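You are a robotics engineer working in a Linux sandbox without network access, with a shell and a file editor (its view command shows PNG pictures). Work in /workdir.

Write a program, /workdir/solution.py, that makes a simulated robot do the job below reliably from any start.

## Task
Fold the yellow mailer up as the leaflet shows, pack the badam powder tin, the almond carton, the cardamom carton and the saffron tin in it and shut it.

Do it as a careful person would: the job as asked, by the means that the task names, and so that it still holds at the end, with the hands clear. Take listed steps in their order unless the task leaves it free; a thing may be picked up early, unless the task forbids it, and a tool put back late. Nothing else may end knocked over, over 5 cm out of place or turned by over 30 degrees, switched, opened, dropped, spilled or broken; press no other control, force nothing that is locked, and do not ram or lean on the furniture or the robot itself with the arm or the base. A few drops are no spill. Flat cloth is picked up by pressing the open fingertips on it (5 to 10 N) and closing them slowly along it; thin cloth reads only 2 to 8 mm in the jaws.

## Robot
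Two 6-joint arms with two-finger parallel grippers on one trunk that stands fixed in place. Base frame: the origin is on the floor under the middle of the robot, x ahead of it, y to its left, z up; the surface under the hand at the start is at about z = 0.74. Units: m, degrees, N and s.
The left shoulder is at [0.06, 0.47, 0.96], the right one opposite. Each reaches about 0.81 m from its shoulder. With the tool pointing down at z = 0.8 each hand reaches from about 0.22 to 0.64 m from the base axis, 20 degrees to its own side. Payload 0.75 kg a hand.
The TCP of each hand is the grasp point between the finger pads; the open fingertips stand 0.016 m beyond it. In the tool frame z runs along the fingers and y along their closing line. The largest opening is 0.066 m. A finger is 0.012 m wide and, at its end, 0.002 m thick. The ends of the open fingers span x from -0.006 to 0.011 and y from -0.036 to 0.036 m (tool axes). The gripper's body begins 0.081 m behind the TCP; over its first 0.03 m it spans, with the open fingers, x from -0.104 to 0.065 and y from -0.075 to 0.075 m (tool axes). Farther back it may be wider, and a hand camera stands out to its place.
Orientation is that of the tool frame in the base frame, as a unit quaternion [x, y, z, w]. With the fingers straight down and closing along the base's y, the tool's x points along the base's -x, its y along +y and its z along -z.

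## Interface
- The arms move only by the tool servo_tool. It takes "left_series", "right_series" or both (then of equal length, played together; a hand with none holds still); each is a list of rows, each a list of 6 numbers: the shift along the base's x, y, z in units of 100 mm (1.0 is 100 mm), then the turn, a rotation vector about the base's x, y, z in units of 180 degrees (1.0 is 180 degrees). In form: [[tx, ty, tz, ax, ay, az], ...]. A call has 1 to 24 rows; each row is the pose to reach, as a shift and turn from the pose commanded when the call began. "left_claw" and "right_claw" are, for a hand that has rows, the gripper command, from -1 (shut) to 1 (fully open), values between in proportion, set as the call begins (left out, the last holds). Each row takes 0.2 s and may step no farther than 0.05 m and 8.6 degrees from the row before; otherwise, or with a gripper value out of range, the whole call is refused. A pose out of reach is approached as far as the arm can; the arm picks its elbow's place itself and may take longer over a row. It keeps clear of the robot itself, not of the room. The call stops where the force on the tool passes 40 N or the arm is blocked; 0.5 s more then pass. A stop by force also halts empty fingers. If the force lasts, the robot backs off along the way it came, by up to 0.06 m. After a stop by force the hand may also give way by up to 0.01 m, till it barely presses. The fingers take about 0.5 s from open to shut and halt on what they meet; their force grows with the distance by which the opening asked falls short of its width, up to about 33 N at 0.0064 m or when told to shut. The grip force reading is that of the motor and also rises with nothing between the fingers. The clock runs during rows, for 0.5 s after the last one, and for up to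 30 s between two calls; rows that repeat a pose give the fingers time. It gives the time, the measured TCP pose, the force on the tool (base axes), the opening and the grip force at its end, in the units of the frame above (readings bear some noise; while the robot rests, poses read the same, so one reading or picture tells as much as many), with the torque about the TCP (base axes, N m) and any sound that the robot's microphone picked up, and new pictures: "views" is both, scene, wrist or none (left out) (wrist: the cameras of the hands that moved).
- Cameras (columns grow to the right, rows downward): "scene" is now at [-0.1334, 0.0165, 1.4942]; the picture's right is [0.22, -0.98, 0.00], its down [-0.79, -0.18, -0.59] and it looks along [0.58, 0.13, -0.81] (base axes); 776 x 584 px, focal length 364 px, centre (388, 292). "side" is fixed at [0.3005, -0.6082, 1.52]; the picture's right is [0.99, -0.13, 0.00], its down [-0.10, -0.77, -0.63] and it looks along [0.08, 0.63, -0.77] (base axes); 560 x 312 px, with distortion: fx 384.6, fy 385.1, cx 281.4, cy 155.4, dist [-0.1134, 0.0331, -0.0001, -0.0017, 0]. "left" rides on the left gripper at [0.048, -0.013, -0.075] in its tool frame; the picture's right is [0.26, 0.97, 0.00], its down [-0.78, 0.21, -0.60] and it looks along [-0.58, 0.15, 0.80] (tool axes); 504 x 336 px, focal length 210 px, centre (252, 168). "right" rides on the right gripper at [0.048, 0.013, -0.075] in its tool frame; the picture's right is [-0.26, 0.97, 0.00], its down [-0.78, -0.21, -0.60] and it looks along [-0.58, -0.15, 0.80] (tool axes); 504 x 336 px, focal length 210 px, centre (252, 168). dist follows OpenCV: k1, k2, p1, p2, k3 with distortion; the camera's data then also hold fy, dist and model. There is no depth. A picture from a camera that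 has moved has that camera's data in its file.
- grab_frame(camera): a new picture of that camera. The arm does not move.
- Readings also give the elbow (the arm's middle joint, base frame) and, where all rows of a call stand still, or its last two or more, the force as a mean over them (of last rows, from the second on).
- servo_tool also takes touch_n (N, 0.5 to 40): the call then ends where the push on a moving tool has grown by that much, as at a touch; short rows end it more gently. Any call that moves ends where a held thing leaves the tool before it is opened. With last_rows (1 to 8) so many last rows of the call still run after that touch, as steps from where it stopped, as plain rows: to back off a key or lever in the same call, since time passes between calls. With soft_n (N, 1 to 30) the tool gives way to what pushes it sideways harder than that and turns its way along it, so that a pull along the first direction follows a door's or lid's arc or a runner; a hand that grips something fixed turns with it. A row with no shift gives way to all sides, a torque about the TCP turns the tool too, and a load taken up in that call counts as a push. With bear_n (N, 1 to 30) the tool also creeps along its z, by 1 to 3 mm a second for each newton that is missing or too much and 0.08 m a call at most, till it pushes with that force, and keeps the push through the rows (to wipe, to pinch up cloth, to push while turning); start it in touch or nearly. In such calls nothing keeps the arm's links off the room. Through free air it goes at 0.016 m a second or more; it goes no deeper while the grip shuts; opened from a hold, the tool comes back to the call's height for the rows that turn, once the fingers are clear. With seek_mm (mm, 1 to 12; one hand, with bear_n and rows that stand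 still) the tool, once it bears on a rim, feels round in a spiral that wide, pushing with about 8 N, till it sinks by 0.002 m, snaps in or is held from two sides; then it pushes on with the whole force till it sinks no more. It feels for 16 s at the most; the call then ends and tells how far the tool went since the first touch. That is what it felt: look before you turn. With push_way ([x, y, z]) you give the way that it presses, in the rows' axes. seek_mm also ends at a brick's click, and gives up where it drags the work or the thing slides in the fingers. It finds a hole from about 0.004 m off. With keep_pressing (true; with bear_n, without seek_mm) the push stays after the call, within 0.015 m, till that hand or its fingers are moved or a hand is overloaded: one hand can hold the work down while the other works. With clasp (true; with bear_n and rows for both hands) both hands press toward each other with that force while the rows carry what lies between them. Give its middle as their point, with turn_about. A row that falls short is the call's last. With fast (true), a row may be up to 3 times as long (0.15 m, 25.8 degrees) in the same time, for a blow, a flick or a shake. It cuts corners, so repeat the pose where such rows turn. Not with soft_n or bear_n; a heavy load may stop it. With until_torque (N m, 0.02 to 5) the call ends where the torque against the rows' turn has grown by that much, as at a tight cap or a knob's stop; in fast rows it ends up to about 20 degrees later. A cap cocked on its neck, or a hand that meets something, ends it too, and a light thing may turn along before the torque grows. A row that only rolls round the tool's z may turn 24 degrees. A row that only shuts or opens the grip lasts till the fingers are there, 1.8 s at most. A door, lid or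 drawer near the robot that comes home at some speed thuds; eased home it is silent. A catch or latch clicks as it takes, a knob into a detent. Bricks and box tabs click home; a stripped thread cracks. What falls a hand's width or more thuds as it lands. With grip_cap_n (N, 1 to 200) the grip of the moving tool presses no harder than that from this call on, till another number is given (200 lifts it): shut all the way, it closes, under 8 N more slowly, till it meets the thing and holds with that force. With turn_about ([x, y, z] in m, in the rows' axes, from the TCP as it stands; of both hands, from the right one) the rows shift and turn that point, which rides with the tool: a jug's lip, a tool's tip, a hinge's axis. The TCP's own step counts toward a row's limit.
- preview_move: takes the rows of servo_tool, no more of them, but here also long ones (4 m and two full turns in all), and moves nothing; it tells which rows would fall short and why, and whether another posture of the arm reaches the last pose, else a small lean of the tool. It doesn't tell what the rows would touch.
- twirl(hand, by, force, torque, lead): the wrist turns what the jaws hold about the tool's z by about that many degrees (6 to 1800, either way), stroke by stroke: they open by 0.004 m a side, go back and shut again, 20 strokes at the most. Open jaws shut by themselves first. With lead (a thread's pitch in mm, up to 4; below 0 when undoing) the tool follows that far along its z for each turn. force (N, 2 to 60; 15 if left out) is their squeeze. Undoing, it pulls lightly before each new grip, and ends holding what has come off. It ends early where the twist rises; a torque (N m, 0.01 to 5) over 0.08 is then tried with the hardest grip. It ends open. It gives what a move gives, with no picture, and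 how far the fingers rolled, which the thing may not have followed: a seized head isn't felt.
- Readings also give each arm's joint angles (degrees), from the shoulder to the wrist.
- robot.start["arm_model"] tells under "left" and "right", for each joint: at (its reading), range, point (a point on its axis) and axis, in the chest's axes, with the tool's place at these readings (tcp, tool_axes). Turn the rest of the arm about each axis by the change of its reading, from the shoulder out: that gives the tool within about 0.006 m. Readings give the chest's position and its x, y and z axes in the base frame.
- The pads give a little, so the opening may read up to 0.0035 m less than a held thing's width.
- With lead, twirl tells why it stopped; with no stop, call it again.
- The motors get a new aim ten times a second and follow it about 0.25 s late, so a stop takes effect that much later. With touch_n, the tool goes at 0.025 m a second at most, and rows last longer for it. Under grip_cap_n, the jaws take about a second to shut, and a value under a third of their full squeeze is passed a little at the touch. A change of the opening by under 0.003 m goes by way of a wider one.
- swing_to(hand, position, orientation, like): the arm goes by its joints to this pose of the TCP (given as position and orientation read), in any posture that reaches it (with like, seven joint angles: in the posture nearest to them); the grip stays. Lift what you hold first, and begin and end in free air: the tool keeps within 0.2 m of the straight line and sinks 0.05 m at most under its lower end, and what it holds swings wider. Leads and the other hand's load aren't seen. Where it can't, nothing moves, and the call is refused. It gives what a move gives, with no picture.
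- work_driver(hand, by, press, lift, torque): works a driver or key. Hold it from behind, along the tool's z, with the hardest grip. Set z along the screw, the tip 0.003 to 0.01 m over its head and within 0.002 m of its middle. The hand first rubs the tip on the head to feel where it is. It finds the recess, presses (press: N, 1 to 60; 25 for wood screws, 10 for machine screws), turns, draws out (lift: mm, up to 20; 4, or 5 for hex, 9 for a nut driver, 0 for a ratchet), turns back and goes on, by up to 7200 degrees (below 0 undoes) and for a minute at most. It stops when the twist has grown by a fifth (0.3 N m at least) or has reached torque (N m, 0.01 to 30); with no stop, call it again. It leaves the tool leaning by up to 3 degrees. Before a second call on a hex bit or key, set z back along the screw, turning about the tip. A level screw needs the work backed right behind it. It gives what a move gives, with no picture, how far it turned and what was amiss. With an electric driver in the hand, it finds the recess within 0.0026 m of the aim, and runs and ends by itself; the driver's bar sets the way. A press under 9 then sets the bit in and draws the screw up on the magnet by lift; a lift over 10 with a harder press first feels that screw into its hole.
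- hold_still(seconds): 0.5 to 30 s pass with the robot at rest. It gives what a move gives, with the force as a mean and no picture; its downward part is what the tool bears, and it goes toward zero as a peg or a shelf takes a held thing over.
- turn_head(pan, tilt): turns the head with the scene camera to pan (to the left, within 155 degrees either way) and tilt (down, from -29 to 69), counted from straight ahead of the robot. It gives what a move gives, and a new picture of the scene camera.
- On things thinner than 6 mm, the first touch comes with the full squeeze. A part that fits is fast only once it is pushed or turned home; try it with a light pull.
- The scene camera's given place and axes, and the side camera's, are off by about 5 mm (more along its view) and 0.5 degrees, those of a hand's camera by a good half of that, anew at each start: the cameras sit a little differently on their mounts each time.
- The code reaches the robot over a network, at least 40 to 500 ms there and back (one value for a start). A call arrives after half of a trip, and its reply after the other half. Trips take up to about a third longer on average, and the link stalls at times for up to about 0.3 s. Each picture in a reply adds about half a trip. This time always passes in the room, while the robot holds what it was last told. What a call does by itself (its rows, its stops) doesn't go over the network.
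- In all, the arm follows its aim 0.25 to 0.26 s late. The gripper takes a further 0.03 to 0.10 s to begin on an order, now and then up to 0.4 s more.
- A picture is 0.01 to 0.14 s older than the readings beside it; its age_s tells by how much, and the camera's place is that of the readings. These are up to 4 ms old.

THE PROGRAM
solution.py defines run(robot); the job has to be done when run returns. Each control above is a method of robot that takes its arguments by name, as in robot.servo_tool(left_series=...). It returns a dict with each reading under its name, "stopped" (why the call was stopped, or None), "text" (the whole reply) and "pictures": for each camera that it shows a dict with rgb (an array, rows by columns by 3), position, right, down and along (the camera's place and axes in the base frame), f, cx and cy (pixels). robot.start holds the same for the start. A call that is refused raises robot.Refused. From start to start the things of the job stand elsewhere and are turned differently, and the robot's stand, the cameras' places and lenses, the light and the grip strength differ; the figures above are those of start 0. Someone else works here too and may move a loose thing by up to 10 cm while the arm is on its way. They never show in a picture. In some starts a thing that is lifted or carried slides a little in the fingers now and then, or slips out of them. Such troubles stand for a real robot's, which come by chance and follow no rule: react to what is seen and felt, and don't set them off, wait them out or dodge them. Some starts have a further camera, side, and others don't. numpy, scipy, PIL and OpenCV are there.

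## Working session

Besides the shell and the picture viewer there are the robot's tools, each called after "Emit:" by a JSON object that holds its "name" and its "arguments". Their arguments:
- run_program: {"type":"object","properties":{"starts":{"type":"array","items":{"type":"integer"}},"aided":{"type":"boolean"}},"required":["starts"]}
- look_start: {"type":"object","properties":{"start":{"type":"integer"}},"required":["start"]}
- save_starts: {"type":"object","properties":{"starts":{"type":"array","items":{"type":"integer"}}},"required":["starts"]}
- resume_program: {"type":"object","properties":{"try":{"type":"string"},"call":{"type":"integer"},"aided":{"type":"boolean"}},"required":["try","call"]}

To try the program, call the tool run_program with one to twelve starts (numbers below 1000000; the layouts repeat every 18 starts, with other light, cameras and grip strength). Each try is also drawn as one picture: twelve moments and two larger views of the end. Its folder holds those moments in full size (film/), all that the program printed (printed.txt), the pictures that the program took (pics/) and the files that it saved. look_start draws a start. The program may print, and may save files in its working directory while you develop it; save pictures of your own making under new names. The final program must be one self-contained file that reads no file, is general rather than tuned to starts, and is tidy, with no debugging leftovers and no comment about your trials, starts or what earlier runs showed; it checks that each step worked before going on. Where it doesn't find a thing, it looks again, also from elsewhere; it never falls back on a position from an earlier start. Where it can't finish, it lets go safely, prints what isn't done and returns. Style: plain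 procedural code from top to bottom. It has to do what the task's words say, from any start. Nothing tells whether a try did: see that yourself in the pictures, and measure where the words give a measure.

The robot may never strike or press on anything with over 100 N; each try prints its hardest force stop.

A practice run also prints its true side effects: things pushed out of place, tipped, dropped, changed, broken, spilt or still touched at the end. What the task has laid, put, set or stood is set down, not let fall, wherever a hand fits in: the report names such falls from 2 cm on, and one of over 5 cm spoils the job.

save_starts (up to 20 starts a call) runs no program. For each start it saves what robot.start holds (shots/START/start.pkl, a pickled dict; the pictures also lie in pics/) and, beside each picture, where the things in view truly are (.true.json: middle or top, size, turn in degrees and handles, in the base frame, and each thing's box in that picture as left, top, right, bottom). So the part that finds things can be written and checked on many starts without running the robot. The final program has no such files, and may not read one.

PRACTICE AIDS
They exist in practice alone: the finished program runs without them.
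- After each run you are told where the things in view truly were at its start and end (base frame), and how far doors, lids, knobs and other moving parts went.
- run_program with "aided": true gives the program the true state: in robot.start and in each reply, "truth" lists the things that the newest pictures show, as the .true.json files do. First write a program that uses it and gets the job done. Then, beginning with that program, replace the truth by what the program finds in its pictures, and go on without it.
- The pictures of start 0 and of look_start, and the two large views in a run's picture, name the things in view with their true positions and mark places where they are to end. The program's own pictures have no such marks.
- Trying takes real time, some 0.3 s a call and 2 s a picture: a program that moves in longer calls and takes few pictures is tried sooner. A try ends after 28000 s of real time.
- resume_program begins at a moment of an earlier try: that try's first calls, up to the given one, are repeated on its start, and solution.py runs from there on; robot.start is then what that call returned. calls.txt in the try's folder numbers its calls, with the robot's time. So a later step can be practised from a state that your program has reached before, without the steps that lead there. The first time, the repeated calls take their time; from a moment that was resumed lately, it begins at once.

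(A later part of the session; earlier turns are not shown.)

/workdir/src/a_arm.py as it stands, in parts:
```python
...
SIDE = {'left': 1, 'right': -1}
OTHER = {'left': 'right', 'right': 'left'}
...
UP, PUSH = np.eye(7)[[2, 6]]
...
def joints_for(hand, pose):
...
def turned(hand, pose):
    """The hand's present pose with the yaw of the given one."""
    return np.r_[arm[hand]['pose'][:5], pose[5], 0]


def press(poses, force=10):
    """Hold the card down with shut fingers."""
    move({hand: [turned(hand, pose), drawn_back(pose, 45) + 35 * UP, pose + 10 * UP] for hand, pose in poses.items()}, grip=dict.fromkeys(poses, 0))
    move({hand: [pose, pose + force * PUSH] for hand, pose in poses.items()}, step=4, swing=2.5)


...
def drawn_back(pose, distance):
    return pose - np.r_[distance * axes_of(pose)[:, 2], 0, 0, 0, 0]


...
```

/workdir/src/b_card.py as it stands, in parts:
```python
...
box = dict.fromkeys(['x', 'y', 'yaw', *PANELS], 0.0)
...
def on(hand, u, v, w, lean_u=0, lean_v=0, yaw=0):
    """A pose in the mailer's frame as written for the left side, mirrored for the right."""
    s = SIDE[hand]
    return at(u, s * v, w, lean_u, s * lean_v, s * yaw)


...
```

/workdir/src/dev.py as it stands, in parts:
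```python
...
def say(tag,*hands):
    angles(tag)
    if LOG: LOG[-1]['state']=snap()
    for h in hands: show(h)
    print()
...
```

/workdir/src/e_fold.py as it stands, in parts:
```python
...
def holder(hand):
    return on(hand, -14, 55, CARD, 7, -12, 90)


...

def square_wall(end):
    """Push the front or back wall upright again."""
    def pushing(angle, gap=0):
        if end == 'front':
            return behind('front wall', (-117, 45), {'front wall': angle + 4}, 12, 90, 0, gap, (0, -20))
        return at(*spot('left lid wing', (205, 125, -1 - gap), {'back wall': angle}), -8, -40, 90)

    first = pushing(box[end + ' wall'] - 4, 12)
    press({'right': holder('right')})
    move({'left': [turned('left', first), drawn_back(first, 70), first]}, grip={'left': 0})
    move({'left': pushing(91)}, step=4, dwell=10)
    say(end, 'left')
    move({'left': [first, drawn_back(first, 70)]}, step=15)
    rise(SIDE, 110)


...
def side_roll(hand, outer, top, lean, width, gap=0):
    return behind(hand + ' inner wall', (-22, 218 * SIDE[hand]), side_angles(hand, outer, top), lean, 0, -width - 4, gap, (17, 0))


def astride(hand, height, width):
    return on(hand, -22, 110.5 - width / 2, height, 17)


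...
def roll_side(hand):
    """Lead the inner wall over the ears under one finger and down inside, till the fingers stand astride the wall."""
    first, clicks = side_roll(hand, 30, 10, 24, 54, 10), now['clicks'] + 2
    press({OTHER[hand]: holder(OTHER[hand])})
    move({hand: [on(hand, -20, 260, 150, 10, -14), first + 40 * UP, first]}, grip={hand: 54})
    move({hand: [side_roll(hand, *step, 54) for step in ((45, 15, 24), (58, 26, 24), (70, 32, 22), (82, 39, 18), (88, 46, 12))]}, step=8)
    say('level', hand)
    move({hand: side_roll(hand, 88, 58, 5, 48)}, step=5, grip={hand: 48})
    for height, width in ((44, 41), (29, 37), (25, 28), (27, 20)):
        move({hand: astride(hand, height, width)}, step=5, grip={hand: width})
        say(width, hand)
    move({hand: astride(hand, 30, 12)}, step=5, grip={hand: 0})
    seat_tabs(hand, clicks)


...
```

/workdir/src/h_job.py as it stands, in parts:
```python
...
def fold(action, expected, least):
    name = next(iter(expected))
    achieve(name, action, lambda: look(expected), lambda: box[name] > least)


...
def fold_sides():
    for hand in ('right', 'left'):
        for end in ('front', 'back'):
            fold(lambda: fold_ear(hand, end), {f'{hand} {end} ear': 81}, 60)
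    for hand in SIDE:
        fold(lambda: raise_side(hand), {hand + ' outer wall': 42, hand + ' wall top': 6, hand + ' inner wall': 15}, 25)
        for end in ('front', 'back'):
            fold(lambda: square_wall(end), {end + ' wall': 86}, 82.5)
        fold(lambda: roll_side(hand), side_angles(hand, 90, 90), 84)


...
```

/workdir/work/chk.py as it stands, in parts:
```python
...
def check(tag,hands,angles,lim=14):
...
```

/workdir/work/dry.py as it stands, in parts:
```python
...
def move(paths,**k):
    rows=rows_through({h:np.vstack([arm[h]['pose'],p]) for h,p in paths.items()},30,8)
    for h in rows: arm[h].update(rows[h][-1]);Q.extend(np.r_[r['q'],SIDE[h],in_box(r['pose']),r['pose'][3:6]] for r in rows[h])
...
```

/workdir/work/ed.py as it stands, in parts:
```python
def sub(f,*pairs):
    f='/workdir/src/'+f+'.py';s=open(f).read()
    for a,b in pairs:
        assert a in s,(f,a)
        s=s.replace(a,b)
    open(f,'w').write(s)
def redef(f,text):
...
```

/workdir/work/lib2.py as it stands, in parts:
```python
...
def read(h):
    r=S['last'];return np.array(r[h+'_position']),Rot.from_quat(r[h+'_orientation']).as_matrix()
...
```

```bash
cd /workdir && for f in L.py chk.py dry.py lg.py tabs.py pic.py looks.py t1.py film.py ed.py; do echo "## $f"; cat work/$f; done; ls runs | tail -20; df -h /workdir | tail -1
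```

```text
## L.py
import glob,pickle,sys
for _f in sorted(glob.glob('/workdir/src/[a-z]_*.py')): exec(compile(open(_f).read(),_f,'exec'))
np.set_printoptions(precision=2,suppress=True,linewidth=200)
def load(run): return pickle.load(open(glob.glob(f'/workdir/runs/{run}'+('' if '_' in run else '_*')+'/log.pkl')[0],'rb'))
## chk.py
# offline clearance checker; exec after L.py
def _boxpts(x,y,d,s=4):
    g=[np.linspace(a,b,max(int(abs(b-a)/s),1)+1) for a,b in (x,y,d)]
    P=np.stack(np.meshgrid(*g,indexing='ij'),-1);m=np.ones(P.shape[:3],bool);m[1:-1,1:-1,1:-1]=False
    return P[m]*[1,1,-1]+[0,0,16]
def grip_parts(hand,pose,w):
    s=SIDE[hand];F=[]
    for d in np.r_[0:20:1.5,20:92:4]:
        e=min(d,68)
        for y in (w/2+e*.07,w/2+2+e*.424):
            F+=[(2.5+x,k*y,16-d) for x in np.linspace(-1,1,5+int(e/6))*(5+e*.384) for k in(1,-1)]
    P=dict(finger=np.array(F),rail=_boxpts((-25,25),(-78,78),(91,124)),cam=_boxpts((40,67),(-13*s-22,-13*s+22),(81,112)),brk=_boxpts((-107,-25),(-21,21),(104,149)),wrist=_boxpts((-30,30),(-35,35),(124,240),8))
    R=axes_of(pose);p=pose[:3]-R@TIP
    P={k:v@R.T+p for k,v in P.items()}
    q=joints_for(hand,pose)
    if q is not None:
        pts=forward(hand,q)[2];L=np.linspace(pts[2],pts[3],30)
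        P['fore']=np.vstack([L+22*np.array(o) for o in np.r_[np.eye(3),-np.eye(3)]])
    return P,q
def panel_dist(name,pts,angles):
    R,t=panel_frames(angles)[name];L=(in_box(pts)-t)@R;poly=np.array(PANELS[name][3],float)
    a=poly;b=np.roll(poly,-1,0);e=b-a;d=L[:,None,:2]-a
    k=np.clip((d*e).sum(2)/(e*e).sum(1),0,1);dist=np.linalg.norm(d-k[...,None]*e,axis=2).min(1)
    y=L[:,1:2];cross=((a[:,1]>y)!=(b[:,1]>y))&(L[:,:1]<a[:,0]+(y-a[:,1])*e[:,0]/(e[:,1]+1e-12))
    dist[cross.sum(1)%2==1]=0
    return (np.hypot(dist,L[:,2]-1.4)-1.4).min()
def check(tag,hands,angles,lim=14):
    out=[];G={}
    for h,(pose,w) in hands.items():
        G[h],q=grip_parts(h,pose,w)
        if q is None: out.append(h[0]+':UNREACH')
        else:
            r=np.linalg.norm(forward(h,q)[2][3]-[60,470*SIDE[h],960])
            if r>575 or max(abs(q[3]),abs(q[5]))>160 or not 18<q[4]<115: out.append('%s:r%.0f q%s'%(h[0],r,q[3:].round()))
        for k,P in G[h].items():
            D={''.join(x[0] for x in n.split()) if ' ' in n else n:panel_dist(n,P,angles) for n in PANELS if k=='finger' or abs(spot(n,np.r_[np.mean(PANELS[n][3],0),0],angles)[2])>2}
            D['table']=P[:,2].min()-740;D['plate']=np.hypot(np.maximum(P[:,0]-170,0),np.maximum(P[:,2]-833,0)).min()-10
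            out+=['%s.%s-%s:%.0f'%(h[0],k[:4],n,d) for n,d in D.items() if d<(lim if k!='finger' else -2 if n in('base','table') else 3)]
    if len(G)==2:
        from scipy.spatial import cKDTree
        d=min((cKDTree(A).query(B)[0].min(),a,b) for a,A in G['left'].items() for b,B in G['right'].items())
        if d[0]<35: out.append('HANDS %.0f %s %s'%d)
    print(tag,' '.join(out))
for h in SIDE: arm[h].update(errors=np.zeros(15))
box.update(x=385,y=0,yaw=0)
from scipy.spatial import cKDTree
def clear(h,pose,w,angles,skip=(),other=None):
    G,q=grip_parts(h,pose,w)
    if q is None: return -50,'unreach'
    r=np.linalg.norm(forward(h,q)[2][3]-[60,470*SIDE[h],960])
    out=[(595-r,'reach'),(175-max(abs(q[3]),abs(q[5])),'q35'),((q[4]-8)*2,'q4')]
    F=G.pop('finger');Bd=np.vstack(list(G.values()))[::3]
    for n in PANELS:
        up=abs(spot(n,np.r_[np.mean(PANELS[n][3],0),0],angles)[2])>2
        if up and n not in skip: out.append((2*panel_dist(n,F,angles),'f-'+n))
        if up: out.append((panel_dist(n,Bd,angles),n))
    out+=[(Bd[:,2].min()-743,'table'),(np.hypot(np.maximum(Bd[:,0]-170,0),np.maximum(Bd[:,2]-833,0)).min(),'plate')]
    if other is not None: out.append((other.query(np.vstack([F,Bd]))[0].min()-10,'other'))
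    return min(out)
def tree(h,pose,w): return cKDTree(np.vstack(list(grip_parts(h,pose,w)[0].values())))
def search(f,lo,hi,n=150,seed=0):
    rng=np.random.default_rng(seed);lo,hi=np.array(lo,float),np.array(hi,float)
    R=[(f(*x),tuple(x)) for x in np.round(rng.uniform(lo,hi,(n,len(lo))))]
    for s in (.12,.06,.03):
        b=max(R)[1];R+=[(f(*x),tuple(x)) for x in np.round(np.clip(b+rng.normal(size=(n//3,len(lo)))*(hi-lo)*s,lo,hi))]
    (d,why),x=max(R);return round(d),why,[int(v) for v in x]
## dry.py
# kinematic dry run of the folding steps under random calibration errors
exec(open('/workdir/work/L.py').read())
def say(*a):pass
def tab(h):return ''
Q=[]
def move(paths,**k):
    rows=rows_through({h:np.vstack([arm[h]['pose'],p]) for h,p in paths.items()},30,8)
    for h in rows: arm[h].update(rows[h][-1]);Q.extend(np.r_[r['q'],SIDE[h],in_box(r['pose']),r['pose'][3:6]] for r in rows[h])
def ask(*a,**k):pass
def sync(h):pass
def opening(h):return 2
def read_pose(h):return arm[h]['pose']
now['clicks']=0
seat=seat_tabs
def seat_tabs(h,c): seat(h,0)
S=[('slide',338,lambda:slide_blank((405,0,0))),('curlb',338,lambda:curl_ear('right','back')),('swingb',338,lambda:swing_by_ear('right','back',(10,-10,5,32,-12,-90),30,((20,40),(40,32),(60,20),(80,5),(102,-9)))),
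('curlf',435,lambda:curl_ear('left','front')),('swingf',435,lambda:swing_by_ear('left','front',(-30,-20,4,0,25,90),8,((18,42),(38,44)))),('front',435,fold_front_wall),('back',366,fold_back_wall),
('earf',435,lambda:fold_ear('left','front')),('earb',435,lambda:fold_ear('left','back')),('raise',435,lambda:raise_side('left')),('sqf',435,lambda:square_wall('front')),('sqb',435,lambda:square_wall('back')),('roll',435,lambda:roll_side('left')),('flap',435,crease_flap),('lid',435,lambda:(tuck_wings(),shut_lid()))]
rng=np.random.default_rng(0)
for name,x,f in S:
    if sys.argv[1:] and name not in sys.argv: continue
    out=[];fails=[]
    for k in range(12):
        box.update(x=x+rng.uniform(-9,9),y=rng.uniform(-8,8),yaw=rng.uniform(-3,3));box.update({'back wall':46 if name=='back' else 78,'front wall':78});Q.clear()
        for h in SIDE:
            arm[h].update(errors=rng.normal(size=15)*ERROR_SPREAD*.8,pose=looking(h),play=np.zeros(6));q=joints_for(h,looking(h));arm[h].update(q=q,sent=forward(h,q)[:2])
        try: f();q=np.array(Q);out.append([q[:,2].min(),-abs(q[:,3]).max(),q[:,4].min(),-q[:,4].max(),-abs(q[:,5]).max()])
        except Failed as e: fails.append(str(e))
    print(name,abs(np.min(out,0)).round() if out else '',len(fails),fails[:1],q[q[:,4].argmin()][6:].round())
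## lg.py
exec(open('/workdir/work/L.py').read())
run,lo,hi=sys.argv[1],int(sys.argv[2]),int(sys.argv[3]);hands=[h for h in SIDE if len(sys.argv)<5 or h[0] in sys.argv[4]]
np.set_printoptions(precision=1)
for l in load(run):
    if not lo<=l['n']<=hi or 'clock' not in l['r']: continue
    arm.update(l.get('after',l['state'])['arm']);box.update(l['state']['box']);now['reply']=r=l['r']
    s='%d t%.0f'%(l['n'],r['clock'])
    for h in hands: s+=' |%s %s off%s F%s w%.0f'%(h[0],in_box(arm[h]['pose']).round().astype(int),in_box(read_pose(h))-in_box(arm[h]['pose']),np.round(r[h+'_wrist_force']).astype(int),opening(h))
    s+=' | '+' '.join(''.join(w[0] for w in t['name'].split()[2:])+':%.0f'%t['now'] for t in sorted(r.get('truth') or [],key=lambda t:t['name']) if abs(t.get('now',0))>1.9)
    print(' '.join(s.replace('[ ','[').split()))
## tabs.py
exec(open('work/L.py').read())
def tabs(run,h,lo,hi):
    L=load(run);T={}
    for l in L:
        for t in l['r'].get('truth') or []: T[t['name'].replace('yellow mailer ','')]=t
        if lo<=l['n']<=hi and h+'_position' in l['r']:
            o,t,i=[T[h+n]['now'] for n in(' outer wall',' wall top',' inner wall')];r=np.radians
            print(run,l['n'],'o%.1f t%.1f i%.1f sum%.1f'%(o,t,i,o+t+i),'v%.1f z%.1f'%(108.2+63.1*np.cos(r(o))+6.8*np.cos(r(o+t))+64.1*np.cos(r(o+t+i)),1.4+63.1*np.sin(r(o))+6.8*np.sin(r(o+t))+64.1*np.sin(r(o+t+i))),'w%.1f g%.0f'%(1000*l['r'][h+'_gripper_width'],l['r'][h+'_gripper_force']),'fw%.0f bw%.0f'%(T['front wall']['now'],T['back wall']['now']),'e%.0f %.0f'%(T[h+' front ear']['now'],T[h+' back ear']['now']),l['r'].get('heard',''))
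if __name__=='__main__': tabs(sys.argv[1],sys.argv[2],int(sys.argv[3]),int(sys.argv[4]))
## pic.py
exec(open('/workdir/work/L.py').read())
from PIL import Image
L={l['n']:l for l in load(sys.argv[1])};rows=[]
for n in map(int,sys.argv[2:]):
    P=L[n]['r']['pictures'];ims=[]
    for k in('left','scene','right'):
        im=P[k]['rgb'] if k in P else np.zeros((336,504,3),np.uint8)
        if k=='scene' and k in P: im=cv2.resize(im[130:354,220:556],(504,336),interpolation=cv2.INTER_CUBIC)
        ims.append(im)
    rows.append(np.hstack(ims))
Image.fromarray(np.vstack(rows)).save('/workdir/work/a.png')
## looks.py
exec(open('/workdir/work/L.py').read())
import copy,time
def ab(n): return ''.join(w[0] for w in n.split())
def looks(run):
    L=load(run);T={};out=[]
    for i,l in enumerate(L):
        for t in l['r'].get('truth') or []:
            if 'now' in t: T[t['name'].replace('yellow mailer ','')]=(t['now'],l['n'])
        P=l['r'].get('pictures') or {}
        if {'scene','left','right'}<=set(P): out.append((l,dict(T)))
    return out
def cams(l):
    st=l['after'];arm.update(copy.deepcopy(st['arm']));now.update(copy.deepcopy(st['now']),reply=l['r'],pictures=l['r']['pictures']);box.update(st['box'])
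    return [view_of(n) for n in('scene','left','right')]
## t1.py
exec(open('/workdir/work/looks.py').read())
EXP={'right back ear':[{'right back ear':12},{'right back ear':81}],'back wall':[{'back wall':46,'right back ear':6},{'back wall':86,'right back ear':-2,'left back ear':-7},{'back wall':86}],'left front ear':[{'left front ear':12},{'left front ear':81}],
'front wall':[{'front wall':16,'left front ear':20},{'front wall':86,'left front ear':-15,'right front ear':-15},{'front wall':86}],'right front ear':[{'right front ear':81}],'left back ear':[{'left back ear':81}]}
for run in['069_start0','069_start10']:
  E=copy.deepcopy(EXP);R={'left outer wall':42,'left wall top':6,'left inner wall':18};E['left outer wall']=[R]*3 if run[-2]=='t' else [R]+[side_angles('left',90,90)]*3
  folds=dict.fromkeys(PANELS,0.)
  for l,T in looks(run):
    C=cams(l);ref=np.array([box[k] for k in PLACE]);box.update(folds);box['x']+=6;box['yaw']+=2;t=time.time()
    measure(C,E[l['tag']].pop(0) if l['tag'] in E else {});folds={k:box[k] for k in PANELS}
    print(l['n'],l['tag'],'%.1fs q%.2f'%(time.time()-t,now['quality']),(np.array([box[k] for k in PLACE])-ref).round(1),*['%s %.0f/%.0f'%(ab(k),box[k],v[0]) for k,v in T.items() if v[1]>l['n']-3 and abs(box[k]-v[0])>3])
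## film.py
import sys,glob
from PIL import Image
f=sorted(glob.glob(f'/workdir/runs/{sys.argv[1]}*/film/*.png'));idx=[int(a) for a in sys.argv[2:]]
ims=[Image.open(f[i]) for i in idx];W,H=ims[0].size
ims=[i.crop((int(W*.33),int(H*.38),int(W*.75),int(H*.72))).resize((520,316),Image.LANCZOS).point(lambda v:min(255,int(255*(v/255)**.7))) for i in ims]
c=min(2,len(ims));o=Image.new('RGB',(520*c,316*((len(ims)+c-1)//c)))
for k,i in enumerate(ims): o.paste(i,(520*(k%c),316*(k//c)))
o.save('/workdir/work/a.png');print([f[i].split('/')[-1] for i in idx])
## ed.py
def sub(f,*pairs):
    f='/workdir/src/'+f+'.py';s=open(f).read()
    for a,b in pairs:
        assert a in s,(f,a)
        s=s.replace(a,b)
    open(f,'w').write(s)
def redef(f,text):
    import re
    f='/workdir/src/'+f+'.py';s=open(f).read()
    for block in re.split(r'(?m)^(?=def )',text):
        if not block.strip(): continue
        name=re.match(r'def (\w+)',block)[1];block=block.rstrip()+'\n\n\n'
        m=re.search(r'(?ms)^def %s\(.*?(?=^\S|\Z)'%name+'',s.replace('def '+name+'(','def '+name+'(',1))
        if m: s=s[:m.start()]+block+s[m.end():];last=m.start()+len(block)
        else:
            last=locals().get('last',len(s));s=s[:last]+block+s[last:];last+=len(block)
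    open(f,'w').write(s)
065_start1
066_start1
067_start1
068_start0
068_start10
068_start5
068_start8
069_start0
069_start10
069_start5
069_start8
070_start0
070_start10
070_start5
071_start0
071_start10
071_start12
071_start3
071_start5
071_start8
/dev/vda        252G  3.2G   78G   4% /
```

```bash
cd /workdir && cat runs/071_start10/out.txt | cut -c1-200
```

```text
MARK 19 aside almond carton
20 almo [-0.4  0.   1.1] c0.77 t0.24
21 almo [-0.4 -1.   1.1] c0.76 t0.24
23 picked x:301 y:-82 yaw:-7 | l off -1 0 -2 F9 w45.2 
27 set  | l off 0 0 0 F7 w45.2 
MARK 32 aside badam powder tin
34 bada [-1.2  0.4  0. ] c0.97 t0.22
35 bada [-1.2 -0.6  0. ] c0.99 t0.22
37 picked  | l off 0 0 -1 F26 w53.8 
41 set  | l off -3 0 -1 F14 w53.8 
MARK 46 slide 338
55 LOOK q0.97 e[-0.3 -0.1  0.3] ; x:333 y:-13 yaw:0 
MARK 55 right back ear
61 curled rbe:38 | r off 2 -6 1 F9 w49.1 
64 LOOK q0.96 e[-0.8 -0.2  0.2] ; rbe:13 x:335 
MARK 64 back wall
70 pinched rbe:41 y:-15 | r off 0 -1 0 F15 w1.9 
73 swung bw:101 rbe:-8 | r off 2 -2 -1 F15 w1.8 
77 LOOK q0.93 e[-0.9 -0.3 -0. ] ; bw:46 rbe:5 
MARK 77 slide 435
85 LOOK q0.90 e[-1.   0.2 -0.1] ; x:427 y:-10 
MARK 85 left front ear
91 curled lfe:37 | l off 1 6 1 F7 w49.3 
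94 LOOK q0.93 e[-0.8  0.2  0.3] ; lfe:13 
MARK 94 front wall
100 pinched bw:42 lfe:41 | l off 0 1 -1 F8 w1.8 
101 swung fw:37 lfe:43 | l off 0 0 0 F13 w1.8 
106 LOOK q0.92 e[-0.7  0.4  0.2] ; fw:17 lfe:22 
MARK 106 front wall
110 under fw:14 y:-8 | l off -3 1 -2 F17 w24.6 
111 90 fw:81 | l off -7 -2 -4 F14 w25.0 
112 over fw:140 lfe:-9 rfe:-9 x:433 yaw:-2 | l off -10 -8 7 F28 w25.1 
115 front fw:86 lfe:-4 
116 LOOK q0.87 e[-0.5 -0.   0.2] ;  
MARK 116 slide 366
123 LOOK q0.92 e[-0.5 -0.1  0.1] ; x:378 
MARK 123 slide 366
130 LOOK q0.93 e[-0.6  0.1  0.1] ; x:368 
MARK 130 back wall
136 wing y:-11 | r off 1 1 0 F17 w1.8 
137 100 l:3 rlw:-2 x:366 | r off 2 -1 0 F14 w1.8 
138 130 rbe:3 rlw:-7 | r off 3 -1 4 F7 w1.9 
139 157 lbe:-5 | r off 2 0 7 F12 w2.4 
144 back lbe:-7 rbe:-2 rlw:-2 
146 LOOK q0.91 e[-0.3 -0.1  0.5] ;  
MARK 146 slide 435
153 LOOK q0.95 e[-0.4  0.1  0.5] ; x:428 y:-8 
MARK 153 right front ear
156 held bw:79 fw:82 
159 front rfe:45 | r off -2 1 0 F13 w0.0 
160 front fw:80 rfe:141 | r off 0 -1 0 F11 w0.0 
165 LOOK q0.94 e[-0.5  0.2  0.6] ; fw:77 l:0 rfe:84 
MARK 165 right back ear
168 held y:-10 
171 back rbe:43 | r off 0 -1 -1 F15 w0.2 
172 back rbe:130 | r off 0 -1 0 F13 w0.2 
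177 LOOK q0.94 e[-0.3  0.1  0.2] ; bw:76 rbe:78 
MARK 177 left front ear
180 held  
183 front fw:82 lfe:44 | l off -2 1 -2 F15 w0.0 
184 front lfe:139 | l off 1 3 -1 F17 w0.0 
189 LOOK q0.92 e[-0.6  0.   0.6] ; fw:78 lfe:82 
MARK 189 left back ear
192 held  
195 back bw:82 lbe:39 | l off 3 2 1 F17 w0.0 
196 back lbe:130 | l off 0 3 -1 F14 w0.0 
201 LOOK q0.90 e[-0.8 -0.   0.6] ; bw:78 lbe:79 
MARK 201 left outer wall
205 wall  | r off 0 1 0 F12 w2.7 
206 tilted fw:75 row:3 z:15 yaw:0 tilt:6 | r off 0 -1 -1 F15 w2.7 
208 under fw:79 low:4 lwt:2 row:1 z:1 tilt:0 | l off 0 1 -1 F11 w48.2 | r off -1 0 0 F18 w2.7 
211 lifted lbe:106 lfe:108 liw:13 low:94 lwt:25 | l off 4 5 1 F17 w48.1 | r off -1 0 0 F17 w2.7 
218 LOOK q0.89 e[-0.1 -0.6  0.4] liw 6/1; lbe:78 lfe:82 liw:1 low:44 lwt:9 x:430 y:-8 
MARK 218 front wall
224 front fw:92 lfe:88 | l off -7 0 -3 F22 w0.0 
228 LOOK q0.88 e[-1.  -0.3  0.1] ; fw:87 lfe:83 
MARK 228 back wall
234 back bw:92 lbe:88 llw:2 | l off 1 0 0 F20 w0.1 
238 LOOK q0.89 e[ 0.1 -0.1  0.4] liw 9/1; bw:85 lbe:81 low:41 
MARK 238 left outer wall
243 level bw:81 fw:84 lbe:99 lfe:103 liw:13 low:92 lwt:71 | l off 2 2 2 F17 w53.7 
245 41 lbe:94 lfe:90 liw:52 | l off 2 -1 4 F13 w40.5 
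246 37 bw:83 lbe:90 liw:67 low:89 lwt:78 | l off 1 0 2 F8 w37.1 
247 STOP stopped in row 2 (left hand): the held thing left the tool; the commanded pose is now the 
248 28 liw:74 lwt:83 | l off 1 0 1 F9 w27.6 
249 STOP stopped in row 1 (left hand): the held thing left the tool; the commanded pose is now the 
250 20 liw:92 lwt:74 | l off 1 0 -1 F19 w20.0 
254 tab v101.9 z2.7 g4 liw:110 lwt:71 | l off -1 1 -3 F10 w9.2 
255 tab v101.8 z2.4 g2 liw:107 lwt:73 | l off 0 1 0 F9 w9.3 
256 tab v101.9 z2.2 g3 liw:105 lwt:75 | l off 0 1 0 F9 w9.4 
257 tab v101.8 z2.1 g4  | l off 0 1 0 F11 w9.4 
258 tab v101.8 z2.1 g4  | l off 0 1 0 F8 w9.4 
259 tab v101.8 z2.0 g2  | l off 0 1 -1 F11 w9.4 
260 tab v101.8 z2.0 g3  | l off 0 1 0 F9 w9.4 
263 tab v101.9 z2.3 g4  | l off -3 2 -4 F9 w9.1 
264 tab v101.9 z2.2 g3  | l off -1 2 -1 F9 w9.5 
265 tab v101.8 z2.1 g3  | l off 1 2 -1 F8 w9.6 
266 tab v101.8 z2.1 g4  | l off 1 2 0 F8 w9.6 
267 tab v101.8 z2.0 g3  | l off 1 2 0 F9 w9.6 
268 tab v101.8 z2.0 g3 liw:104 lwt:76 | l off 2 2 0 F8 w9.6 
269 tab v101.8 z2.0 g3  | l off 1 2 1 F10 w9.2 
272 tab v101.9 z2.4 g4 liw:107 lwt:73 y:-6 | l off -3 3 -5 F6 w8.9 
273 tab v101.8 z2.3 g3  | l off 0 3 -1 F9 w9.3 
274 tab v101.9 z2.2 g4  | l off 0 3 0 F10 w9.4 
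275 tab v101.9 z2.2 g4 liw:105 lwt:75 | l off 0 3 0 F10 w9.4 
276 tab v101.8 z2.1 g4  | l off 1 3 0 F9 w9.4 
277 tab v101.9 z2.1 g4  | l off 1 3 0 F9 w9.3 
278 tab v101.8 z2.1 g4  | l off 1 3 0 F10 w9.4 
281 tab v101.9 z2.3 g4  | l off -2 3 -4 F9 w9.0 
282 tab v101.9 z2.2 g3  | l off -1 3 -2 F12 w9.3 
283 tab v101.8 z2.1 g3  | l off 0 3 -1 F9 w9.4 
284 tab v101.9 z2.0 g4  | l off 1 3 -1 F9 w9.4 
285 tab v101.8 z2.0 g3  | l off 2 4 0 F7 w9.4 
286 tab v101.8 z2.0 g3 liw:104 lwt:77 | l off 2 3 0 F9 w9.3 
287 tab v101.9 z2.0 g3  | l off 2 3 0 F9 w9.4 
289 the left tabs did not click  
300 LOOK q0.90 e[-0.2 -0.2  0.4] lwt 70/76,liw 70/103; x:426 y:-8 
MARK 300 right outer wall
304 wall  | l off 0 0 -1 F15 w2.0 
305 tilted row:-2 z:17 tilt:5 | l off 0 0 -2 F18 w2.0 
307 under riw:2 row:4 rwt:2 z:1 tilt:0 | r off 1 0 0 F10 w48.1 | l off 0 1 -1 F17 w2.0 
310 lifted rbe:90 rfe:90 riw:13 row:90 rwt:33 x:428 | r off 4 -4 1 F16 w48.3 | l off 1 1 -1 F17 w2.0 
317 LOOK q0.92 e[-0.7 -0.5  0.2] lfe 84/90,lwt 70/76,liw 69/104,rwt 6/13,riw 8/1; rfe:84 riw:1 row:44 rwt:13 
MARK 317 right outer wall
322 level rfe:90 riw:10 row:90 rwt:73 | r off 3 -1 3 F14 w53.9 
324 41 rbe:93 rfe:93 riw:24 rwt:94 | r off 3 2 5 F14 w40.7 
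325 37 rbe:92 rfe:91 riw:42 rwt:98 | r off 2 2 5 F7 w37.1 
326 STOP stopped in row 2 (right hand): the held thing left the tool; the commanded pose is now the
327 28 rbe:90 riw:55 | r off 1 1 3 F8 w28.6 
328 20 rfe:90 riw:64 | r off 1 2 0 F19 w22.0 
332 tab v101.8 z2.8 g4 riw:110 rwt:70 | r off -1 -1 -2 F9 w9.0 
333 heard click, click
333 tab v101.9 z1.5 g4 riw:100 rwt:81 | r off -1 -1 0 F12 w9.5 
337 tab v101.9 z-0.1 g24 fw:86 riw:86 rwt:95 y:-10 | r off 1 -1 -1 F29 w0.0 
342 LOOK q0.89 e[-0.3  0.2  0.4] lfe 82/90,lwt 70/75,liw 68/104,rfe 82/90,rwt 70/94,riw 68/86;  
MARK 344 pack almond carton
346 almo [-0.4 -1.8  0.1] c0.84 t0.27
347 almo [ 0.6 -2.8  0.1] c0.73 t0.25
349 picked bw:86 | l off 1 -1 -1 F3 w45.1 
356 set  | l off 0 0 -1 F7 w45.1 
MARK 367 pack cardamom carton
369 card [1.7 2.3 1.1] c0.80 t0.21
370 card [1.7 1.3 1.1] c0.71 t0.19
372 picked  | r off 3 2 1 F4 w38.4 
379 set  | r off 0 1 0 F5 w38.4 
MARK 387 pack badam powder tin
389 bada [-0.5 -0.2  0. ] c1.04 t0.23
390 bada [-0.5 -0.2  0. ] c1.03 t0.23
392 picked  | l off 0 0 -1 F6 w53.6 
397 set  | l off 0 -1 1 F3 w53.6 
MARK 402 pack saffron tin
404 saff [ 2.  1. -0.] c1.15 t0.46
405 saff [ 2.  1. -0.] c1.08 t0.44
407 picked  | r off -2 1 -2 F6 w36.5 
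412 set  | r off -1 0 0 F4 w36.5 
alm [-2. 57. 13.] y-6 t0 car [ -3. -75.  12.] y3 t0 bad [ 20. -11.  16.] y-86 t0 saf [-34. -12.  11.] y-37 t0
418 LOOK q0.92 e[-0.1  0.1  0.4] lfe 82/90,lwt 70/75,liw 66/104,rwt 70/94,riw 67/86;  
MARK 418 tuck flap
424 flap y:-12 | l off 0 0 0 F17 w1.7 
426 folded l:2 tf:120 | l off -1 0 0 F14 w1.8 | r off 1 2 -2 F21 w0.0 
431 rest tf:65 
433 LOOK q0.90 e[-0.   0.1  0.2] lfe 85/90,lwt 70/75,liw 65/104,rwt 70/95,riw 66/85;  
MARK 433 lid
436 wings llw:0 | l off 1 0 0 F5 w1.9 | r off 1 0 1 F14 w1.8 
439 swung llw:91 lwt:75 l:1 rlw:91 x:435 | l off 1 0 1 F5 w1.9 | r off 1 0 1 F11 w1.8 
443 on lid llw:87 l:38 tf:69 | l off 3 -1 5 F21 w57.8 
445 off l:42 rlw:87 | l off 1 -1 -2 F5 w57.7 
448 held  | r off 1 1 -1 F27 w0.0 
449 (48, 85, 38) l:49 tf:81 | l off -1 1 -4 F21 w57.9 
450 (53, 108, 40) l:57 tf:98 | l off -5 0 -5 F11 w58.1 
451 (62, 113, 40) l:66 tf:101 | l off -5 0 -6 F10 w57.8 
452 (73, 110, 38) llw:89 l:75 | l off -3 0 -5 F20 w58.1 
453 (81, 94, 19) l:82 rlw:89 tf:95 | l off 0 1 -5 F16 w57.7 
454 (87, 60, 9) l:88 tf:91 | l off 2 2 -5 F16 w57.9 
455 up  
457 down l:91 tf:89 | l off 0 0 -2 F22 w0.0 
461 LOOK q0.79 e[-0.1 -0.5  0.3] lfe 82/90,lbe 110/90,lwt 70/75,liw 65/105,rfe 85/90,rwt 70/94,riw 66/86; liw:105 
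MARK 461 lid
464 wings  | l off 1 -1 0 F5 w0.0 | r off 0 1 0 F13 w0.2 
467 swung  | l off 0 0 0 F6 w0.0 | r off 1 0 0 F8 w0.2 
471 on lid  | l off -1 1 -5 F7 w57.9 
473 off  | l off -2 1 -7 F6 w57.9 
476 held bw:91 | r off 2 1 0 F27 w0.1 
477 (48, 85, 38)  | l off -2 3 -11 F24 w57.9 
478 (53, 108, 40)  | l off -3 4 -13 F4 w57.9 
479 (62, 113, 40)  | l off -2 3 -12 F7 w57.9 
480 (73, 110, 38)  | l off -2 4 -7 F18 w57.9 
481 (81, 94, 19)  | l off -1 4 -9 F19 w57.5 
482 (87, 60, 9)  | l off 0 4 -9 F20 w57.5 
483 up  
485 down  | l off 0 1 -2 F26 w0.0 
489 LOOK q0.86 e[-0.2 -0.4  0.2] lbe 111/90,llw 80/88,lwt 70/75,liw 64/105,rlw 81/88,rwt 70/94,riw 65/86;  
MARK 489 lid
492 wings  | l off 0 0 1 F11 w0.2 | r off 1 1 0 F15 w0.0 
495 swung  | l off 0 0 0 F6 w0.2 | r off 0 0 0 F10 w0.0 
499 on lid  | l off -2 1 -8 F9 w58.0 
501 off  | l off -3 1 -10 F12 w58.0 
504 held  | r off 1 1 -1 F29 w0.0 
505 (48, 85, 38)  | l off -2 3 -11 F24 w58.0 
506 (53, 108, 40)  | l off -3 4 -13 F4 w58.0 
507 (62, 113, 40)  | l off -2 2 -11 F7 w58.0 
508 (73, 110, 38)  | l off -1 4 -7 F19 w57.9 
509 (81, 94, 19)  | l off -1 4 -9 F19 w57.7 
510 (87, 60, 9)  | l off 1 4 -9 F20 w58.0 
511 up  
513 down  | l off 0 0 -2 F24 w0.0 
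517 LOOK q0.87 e[-0.5 -0.5  0.1] lfe 82/90,lbe 111/90,lwt 70/75,liw 63/106,rlw 84/88,rwt 70/94,riw 63/86;  
ERR lid
```

```bash
cd /workdir && sed -n '/MARK 2[0-9][0-9] left outer/,/did not click/p' runs/071_start0/out.txt | cut -c1-160 | head -40; echo ------; sed -n '/left outer/,/did not click/p' runs/071_start12/out.txt | cut -c1-160 | head -34; echo -----; sed -n '/left outer/,/MARK.*pack/p' runs/071_start3/out.txt | cut -c1-160 | head -50
```

```text
MARK 222 left outer wall
226 wall  | r off 0 0 1 F10 w2.0 
227 tilted fw:74 row:3 z:15 tilt:6 | r off -1 -1 0 F15 w2.0 
229 under fw:77 liw:2 low:5 lwt:2 row:1 z:1 tilt:0 | l off 1 0 0 F10 w47.9 | r off -1 0 1 F19 w2.0 
232 lifted lbe:107 lfe:107 liw:13 low:94 lwt:24 | l off 3 5 1 F16 w48.3 | r off -1 1 1 F16 w2.0 
239 LOOK q0.93 e[-0.9 -0.6  0.1] liw 8/1; lbe:78 lfe:83 liw:1 low:45 lwt:8 
MARK 239 front wall
245 front fw:92 lfe:88 x:437 | l off -5 0 -1 F19 w0.1 
249 LOOK q0.92 e[-0.6 -0.7  0.3] ; fw:84 lfe:83 
MARK 249 back wall
256 back bw:92 lbe:88 llw:3 | l off 0 0 1 F19 w0.0 
260 LOOK q0.82 e[ 0.  -0.2  0.3] lfe 73/83,liw 13/1; bw:84 llw:2 low:41 
MARK 260 left outer wall
265 level bw:80 lbe:102 lfe:105 liw:10 low:92 lwt:70 y:9 | l off 2 3 2 F15 w54.0 
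267 41 lbe:95 lfe:94 liw:56 lwt:66 | l off 3 -2 5 F15 w40.8 
268 37 lbe:90 lfe:90 liw:78 low:89 | l off 2 0 2 F7 w37.1 
269 STOP stopped in row 2 (left hand): the held thing left the tool; the commanded pose is now the 
270 28 bw:82 liw:90 | l off 2 0 2 F7 w27.5 
271 20 liw:100 | l off 2 0 -1 F14 w20.5 
275 tab v101.8 z3.2 g4 liw:115 | l off 0 0 -2 F9 w9.0 
276 tab v101.8 z3.2 g3 low:90 | l off 0 0 1 F9 w9.1 
277 tab v101.8 z3.2 g3  | l off -1 0 1 F11 w9.3 
278 tab v101.8 z3.2 g3  | l off 0 0 2 F7 w9.5 
279 tab v101.9 z3.3 g3  | l off -1 0 1 F9 w9.3 
280 tab v101.8 z3.3 g3  | l off 0 0 1 F8 w9.3 
281 tab v101.8 z3.3 g3  | l off 0 0 1 F8 w9.4 
284 tab v101.8 z3.7 g4 liw:119 lwt:60 | l off -2 0 -2 F8 w8.9 
285 tab v101.9 z3.6 g3  | l off -1 0 -1 F11 w8.9 
286 tab v101.8 z3.6 g3  | l off 0 0 0 F8 w9.0 
287 tab v101.8 z3.6 g3  | l off 0 0 1 F8 w9.0 
288 tab v101.8 z3.6 g3  | l off 1 0 1 F8 w9.0 
289 tab v101.8 z3.6 g3  | l off 1 0 1 F8 w9.1 
290 tab v101.9 z3.6 g4  | l off 0 0 2 F9 w9.1 
293 tab v101.4 z3.8 g5  | l off -2 0 -2 F2 w8.8 
294 tab v101.8 z3.7 g3  | l off 0 0 0 F9 w8.9 
295 tab v101.8 z3.7 g3  | l off 1 0 1 F8 w8.9 
296 tab v101.8 z3.7 g3  | l off 1 0 1 F9 w8.9 
297 tab v101.8 z3.6 g3  | l off 1 0 0 F8 w8.9 
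298 tab v101.8 z3.6 g3  | l off 0 0 1 F10 w9.2 
299 tab v101.8 z3.6 g4  | l off 0 0 2 F8 w9.2 
------
MARK 174 left outer wall
178 wall y:-7 | r off -1 1 1 F12 w2.4 
179 tilted fw:75 row:3 y:-10 z:14 tilt:5 | r off -1 -1 -2 F16 w2.4 
181 under fw:78 liw:2 low:4 lwt:2 row:1 z:1 tilt:0 | l off 0 -1 -1 F11 w48.2 | r off 0 0 1 F19 w2.4 
184 lifted lbe:107 lfe:110 liw:13 low:94 lwt:24 | l off 3 3 1 F19 w48.5 | r off 0 0 1 F19 w2.4 
191 LOOK q0.90 e[-0.1  0.1  0.6] ; lbe:79 lfe:83 liw:1 low:44 lwt:8 y:-7 
MARK 191 front wall
197 front fw:92 lfe:88 x:441 | l off -4 -1 -1 F24 w0.0 
201 LOOK q0.93 e[-1.   0.1 -0.2] ; fw:85 lfe:83 
MARK 201 back wall
208 back bw:92 lbe:88 llw:3 | l off 0 -1 0 F22 w0.0 
212 LOOK q0.86 e[-0.1 -0.   0.3] liw 11/1; bw:84 lbe:80 low:42 
MARK 212 left outer wall
217 level bw:80 fw:83 lbe:100 lfe:105 liw:13 low:92 lwt:68 x:443 | l off 3 1 3 F17 w53.2 
219 41 lbe:95 lfe:94 liw:57 lwt:63 | l off 4 -1 6 F17 w41.6 
220 37 bw:82 lbe:91 lfe:90 liw:85 low:90 lwt:61 | l off 3 1 1 F8 w35.5 
221 28 liw:98 | l off 3 1 1 F2 w26.1 
222 20 lbe:90 liw:106 | l off 2 0 -1 F16 w18.9 
226 tab v101.7 z3.7 g3 bw:83 liw:119 | l off 0 1 -1 F16 w9.1 
227 tab v101.1 z3.7 g3  | l off 1 0 3 F8 w9.7 
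228 tab v101.4 z3.7 g3  | l off 2 1 2 F8 w9.7 
229 tab v101.5 z3.7 g3  | l off 2 1 3 F8 w9.7 
230 tab v101.6 z3.7 g3  | l off 2 1 2 F8 w9.6 
231 tab v101.8 z3.7 g3  | l off 2 1 2 F9 w9.6 
232 tab v101.8 z3.7 g2  | l off 1 1 3 F9 w9.6 
235 tab v101.0 z3.8 g4  | l off -2 1 -4 F10 w9.4 
236 tab v101.2 z3.8 g2  | l off 0 1 0 F14 w9.5 
237 tab v101.1 z3.8 g3  | l off 1 1 1 F8 w9.8 
238 tab v101.5 z3.7 g2  | l off 1 1 2 F8 w9.5 
239 tab v101.6 z3.7 g2  | l off 2 1 2 F8 w9.5 
240 tab v101.6 z3.7 g2  | l off 2 1 3 F7 w9.5 
241 tab v101.7 z3.7 g2  | l off 1 1 2 F11 w8.9 
244 tab v101.0 z3.9 g4 lwt:59 y:-5 | l off -2 1 -3 F4 w9.3 
245 tab v101.1 z3.8 g3  | l off 0 1 1 F13 w9.5 
-----
MARK 187 left outer wall
191 wall x:436 y:-6 | r off 1 2 1 F11 w2.4 
192 tilted fw:76 row:3 y:-8 z:15 tilt:6 | r off 0 0 -1 F14 w2.4 
194 under fw:80 liw:2 low:4 lwt:2 row:1 z:1 tilt:0 | l off 1 1 1 F10 w48.1 | r off 0 1 1 F19 w2.4 
197 lifted lbe:104 lfe:107 liw:13 low:93 lwt:26 | l off 5 3 2 F17 w48.3 | r off 0 1 1 F20 w2.3 
204 LOOK q0.93 e[-0.8 -0.5  0. ] ; lbe:79 lfe:82 liw:1 low:44 lwt:9 y:-6 
MARK 204 front wall
210 front fw:92 lfe:88 low:43 | l off -6 -2 1 F22 w0.0 
214 LOOK q0.93 e[-1.4 -0.7 -0.4] ; fw:87 lfe:83 y:-8 
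MARK 214 back wall
220 back bw:91 lbe:88 llw:2 | l off 2 1 1 F21 w0.0 
224 LOOK q0.91 e[-1.3 -0.9 -0.4] ; bw:85 
MARK 224 left outer wall
229 level bw:81 fw:84 lbe:96 lfe:100 liw:13 low:91 lwt:68 | l off 4 2 3 F17 w53.8 
231 41 lbe:95 lfe:92 liw:40 lwt:76 | l off 4 -1 7 F17 w41.3 
232 37 bw:84 lbe:89 lfe:89 liw:57 low:88 lwt:85 | l off 2 0 2 F8 w37.0 
233 STOP stopped in row 2 (left hand): the held thing left the tool; the commanded pose is now the 
234 28 liw:63 lwt:92 | l off 2 0 3 F3 w27.5 
235 20 liw:69 | l off 2 -1 1 F16 w21.2 
239 tab v101.9 z2.7 g4 liw:110 lwt:70 | l off 0 2 -2 F13 w8.9 
240 tab v101.9 z1.6 g4 liw:101 low:90 lwt:79 | l off 1 1 2 F10 w9.4 
241 heard click, click
241 tab v101.8 z1.5 g3  | l off 1 2 1 F9 w9.3 
245 tab v102.0 z0.1 g24 liw:88 lwt:92 y:-6 | l off 1 1 -1 F25 w0.0 
250 LOOK q0.89 e[-1.2 -0.9 -0.2] lfe 82/90,lwt 70/92,liw 69/88;  
MARK 250 right outer wall
254 wall x:438 | l off -1 -2 0 F14 w2.5 
255 tilted row:-2 x:436 y:-4 z:15 tilt:5 | l off -1 -1 -3 F18 w2.5 
257 under fw:86 riw:2 row:4 rwt:2 x:439 z:1 tilt:0 | r off 1 1 0 F8 w48.3 | l off 1 1 1 F21 w2.5 
260 lifted rbe:90 rfe:90 riw:13 row:90 rwt:32 | r off 2 -3 2 F15 w48.2 | l off 1 0 1 F16 w2.5 
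267 LOOK q0.89 e[-0.9 -0.8 -0.1] lwt 70/92,liw 68/88,rfe 98/83,rwt 6/12,riw 7/1; rfe:83 riw:1 row:44 rwt:12 
MARK 267 right outer wall
272 level rfe:90 riw:10 row:90 rwt:73 | r off 3 -2 2 F14 w54.0 
274 41 riw:23 rwt:96 | r off 2 1 5 F14 w40.8 
275 37 riw:43 rwt:98 | r off 1 2 4 F8 w36.9 
276 28 riw:53 | r off 2 3 5 F7 w28.3 
277 20 riw:64 | r off 3 2 3 F21 w21.0 
281 tab v101.9 z2.7 g4 riw:110 rwt:70 x:437 y:-6 | r off -1 0 1 F17 w9.3 
282 heard click, click
282 tab v101.8 z1.5 g3 riw:100 rwt:81 | r off 0 0 2 F9 w9.9 
286 tab v101.9 z-0.1 g26 riw:85 rwt:95 | r off 0 -2 -1 F27 w0.0 
289 LOOK q0.84 e[-0.7 -0.7 -0.1] lwt 70/91,liw 67/88,rfe 96/90,rwt 90/95,riw 95/86;  
MARK 291 pack almond carton
```

```bash
cd /workdir && cat > /tmp/e.py <<'E'
exec(open('work/ed.py').read())
redef('e_fold','''
def square_wall(end):
    pass

def hold_ears(hand):
    """Lay the open fingers across both ears of a side and draw them together, which holds the front and back wall upright."""
    pose = on(hand, 0, 96, 61.5, 0, -62, -90)
    move({hand: [turned(hand, pose), drawn_back(pose, 50) + 40 * UP, pose + 18 * UP]}, grip={hand: 66})
    move({hand: [pose + 3 * UP, pose + 2 * UP + 3 * PUSH]}, step=4, swing=2.5)
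    say('on ears', hand)
    move({hand: pose + 10 * PUSH}, swing=2.5, grip={hand: 46})
    say('ears held', hand)
''')
sub('e_fold',('def square_wall(end):\n    pass\n\n\n',''),
("    press({OTHER[hand]: holder(OTHER[hand])})\n    move({hand: [on(hand, -20, 260","    if box[OTHER[hand] + ' outer wall'] < 10:\n        hold_ears(OTHER[hand])\n    else:\n        press({OTHER[hand]: holder(OTHER[hand])})\n    move({hand: [on(hand, -20, 260"))
sub('h_job',("        for end in ('front', 'back'):\n            fold(lambda: square_wall(end), {end + ' wall': 86}, 82.5)\n",""))
E
cp -r src old/src_071; python3 /tmp/e.py; cat > /tmp/c.py <<'E'
exec(open('/workdir/work/L.py').read());exec(open('/workdir/work/chk.py').read())
box.update(x=435)
A={'front wall':90,'back wall':90,**{f'{h} {e} ear':81 for h in SIDE for e in('front','back')}}
for lean in(50,62,68):
    p=on('right',0,96,61.5,0,-lean,-90);print(joints_for('right',p))
    check(lean,{'right':(p,46),'left':(astride('left',27,20),20)},A,25)
    check(lean,{'right':(p,46),'left':(side_roll('left',88,46,12,54),54)},A,25)
E
python3 /tmp/c.py; cat runs/071_start8/out.txt | cut -c1-150 | tail -12; cat runs/071_start5/out.txt | cut -c1-150 | sed -n '/under fw/,+12p' | head -24
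```

```text
[  29.28   36.95  100.73   76.88   43.32 -121.13]
50 r.fing-rfe:1 r.fing-rbe:1 r.rail-rlw:-1 l.fing-lfe:-1 l.brk-lid:13 l.brk-tf:23 l.brk-llw:13
50 r.fing-rfe:1 r.fing-rbe:1 r.rail-rlw:-1 l.brk-lid:14 l.brk-tf:14 l.brk-llw:17
[  26.21   40.92  103.05   92.84   52.48 -138.29]
62 r.fing-rfe:-1 r.fing-rbe:-1 r.rail-rlw:12 l.fing-lfe:-1 l.brk-lid:13 l.brk-tf:23 l.brk-llw:13
62 r.fing-rfe:-1 r.fing-rbe:-1 r.rail-rlw:12 l.brk-lid:14 l.brk-tf:14 l.brk-llw:17
[  25.     43.62  103.32   98.39   58.15 -144.4 ]
68 r.fing-rfe:-1 r.fing-rbe:-1 r.rail-rlw:19 l.fing-lfe:-1 l.brk-lid:13 l.brk-tf:23 l.brk-llw:13
68 r.fing-rfe:-1 r.fing-rbe:-1 r.rail-rlw:19 l.brk-lid:14 l.brk-tf:14 l.brk-llw:17
MARK 44 aside saffron tin
46 saff [ 0.1  0.9 -0. ] c1.08 t0.43
47 saff [ 0.1  0.9 -0. ] c1.07 t0.43
49 picked  | r off 3 -1 2 F8 w36.4 
53 set  | r off 0 -1 2 F16 w36.4 
MARK 58 slide 338
67 LOOK q0.95 e[-0.1 -0.3 -0.2] ; x:335 y:7 yaw:5 
MARK 67 slide 338
74 LOOK q0.96 e[-0.1  0.2 -0.1] ;  
MARK 74 slide 338
81 LOOK q0.95 e[-0.2 -0.2 -0. ] ; x:333 
ERR slide 338
```

```bash
cd /workdir && grep -n -A9 "under" runs/071_start5/out.txt | cut -c1-150 | head -22; for s in 0 12 3; do grep -A4 " under" runs/071_start$s/out.txt | head -4| cut -c1-150; done; python3 work/lg.py 071_start8 68 73
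```

```text
30:111 under  | l off -2 1 -2 F16 w24.6 
31-112 90 fw:78 | l off -9 -2 -6 F9 w25.8 
32-113 STOP stopped in row 15 (left hand): the force on the tool passed its limit at 40 N (the reading
33-113 stopped in row 15 (left hand): the force on the tool passed its limit  fw:104 lfe:6 x:455 y:-1 yaw:-4 
34-123 LOOK q0.92 e[ 0.  -0.2 -0.1] ; fw:61 lfe:10 x:464 y:-3 
35-MARK 123 slide 366
36-131 LOOK q0.83 e[ 0.3 -0.3 -0.1] ; x:391 y:3 yaw:-2 
37-MARK 131 slide 366
38-138 LOOK q0.88 e[ 0.6 -0.5 -0. ] ; x:378 
39-MARK 138 back wall
124 under fw:14 y:5 | l off -2 0 -1 F15 w24.1 
125 90 fw:78 | l off -8 -1 -4 F14 w24.1 
126 over fw:137 lfe:-3 rfe:-4 x:441 yaw:-3 | l off -9 -8 6 F24 w25.1 
129 front fw:83 rfe:-1 
82 under  | l off -2 0 -1 F19 w24.4 
83 90 fw:80 | l off -7 -3 -5 F12 w25.2 
84 over fw:139 lfe:-6 rfe:-6 x:449 yaw:-3 | l off -10 -9 7 F25 w25.2 
87 front fw:85 lfe:-2 
96 under  | l off -3 0 -1 F16 w24.4 
97 90 fw:80 x:438 y:-8 | l off -8 -1 -5 F17 w24.9 
98 over fw:141 lfe:-12 rfe:-11 x:443 y:-10 | l off -8 -8 8 F29 w25.3 
101 front fw:86 lfe:-4 
68 t175 |l [23 130 14] off[-2.2 3.3 -0.6] F[-7 8 4] w0 |r [ 7 -130 14] off[-2.2 -3. -0.9] F[-5 -7 4] w0 |
69 t177 |l [23 130 4] off[-0.6 1.1 0.9] F[-4 7 21] w0 |r [ 7 -130 4] off[-1.9 -2.6 -0.4] F[-5 -7 18] w0 |
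70 t179 |l [23 130 4] off[-1.6 1.1 0.7] F[-11 10 19] w0 |r [ 7 -130 4] off[5. -3.7 -0.1] F[13 8 2] w0 |
71 t181 |l [24 129 4] off[-3.1 2.2 0.7] F[-14 13 21] w0 |r [ 2 -126 4] off[5.5 -4.9 -0.4] F[13 5 4] w0 |
72 t182 |l [21 131 4] off[-0.2 0. 0.8] F[5 -6 -6] w0 |r [ 8 -131 4] off[-0.1 0.2 -0.1] F[5 7 -6] w0 |
73 t184 |l [21 131 90] off[-0.8 -0. -1. ] F[-1 1 -7] w0 |r [ 8 -131 90] off[0.6 -0.1 -3. ] F[-1 1 -9] w0 |
```

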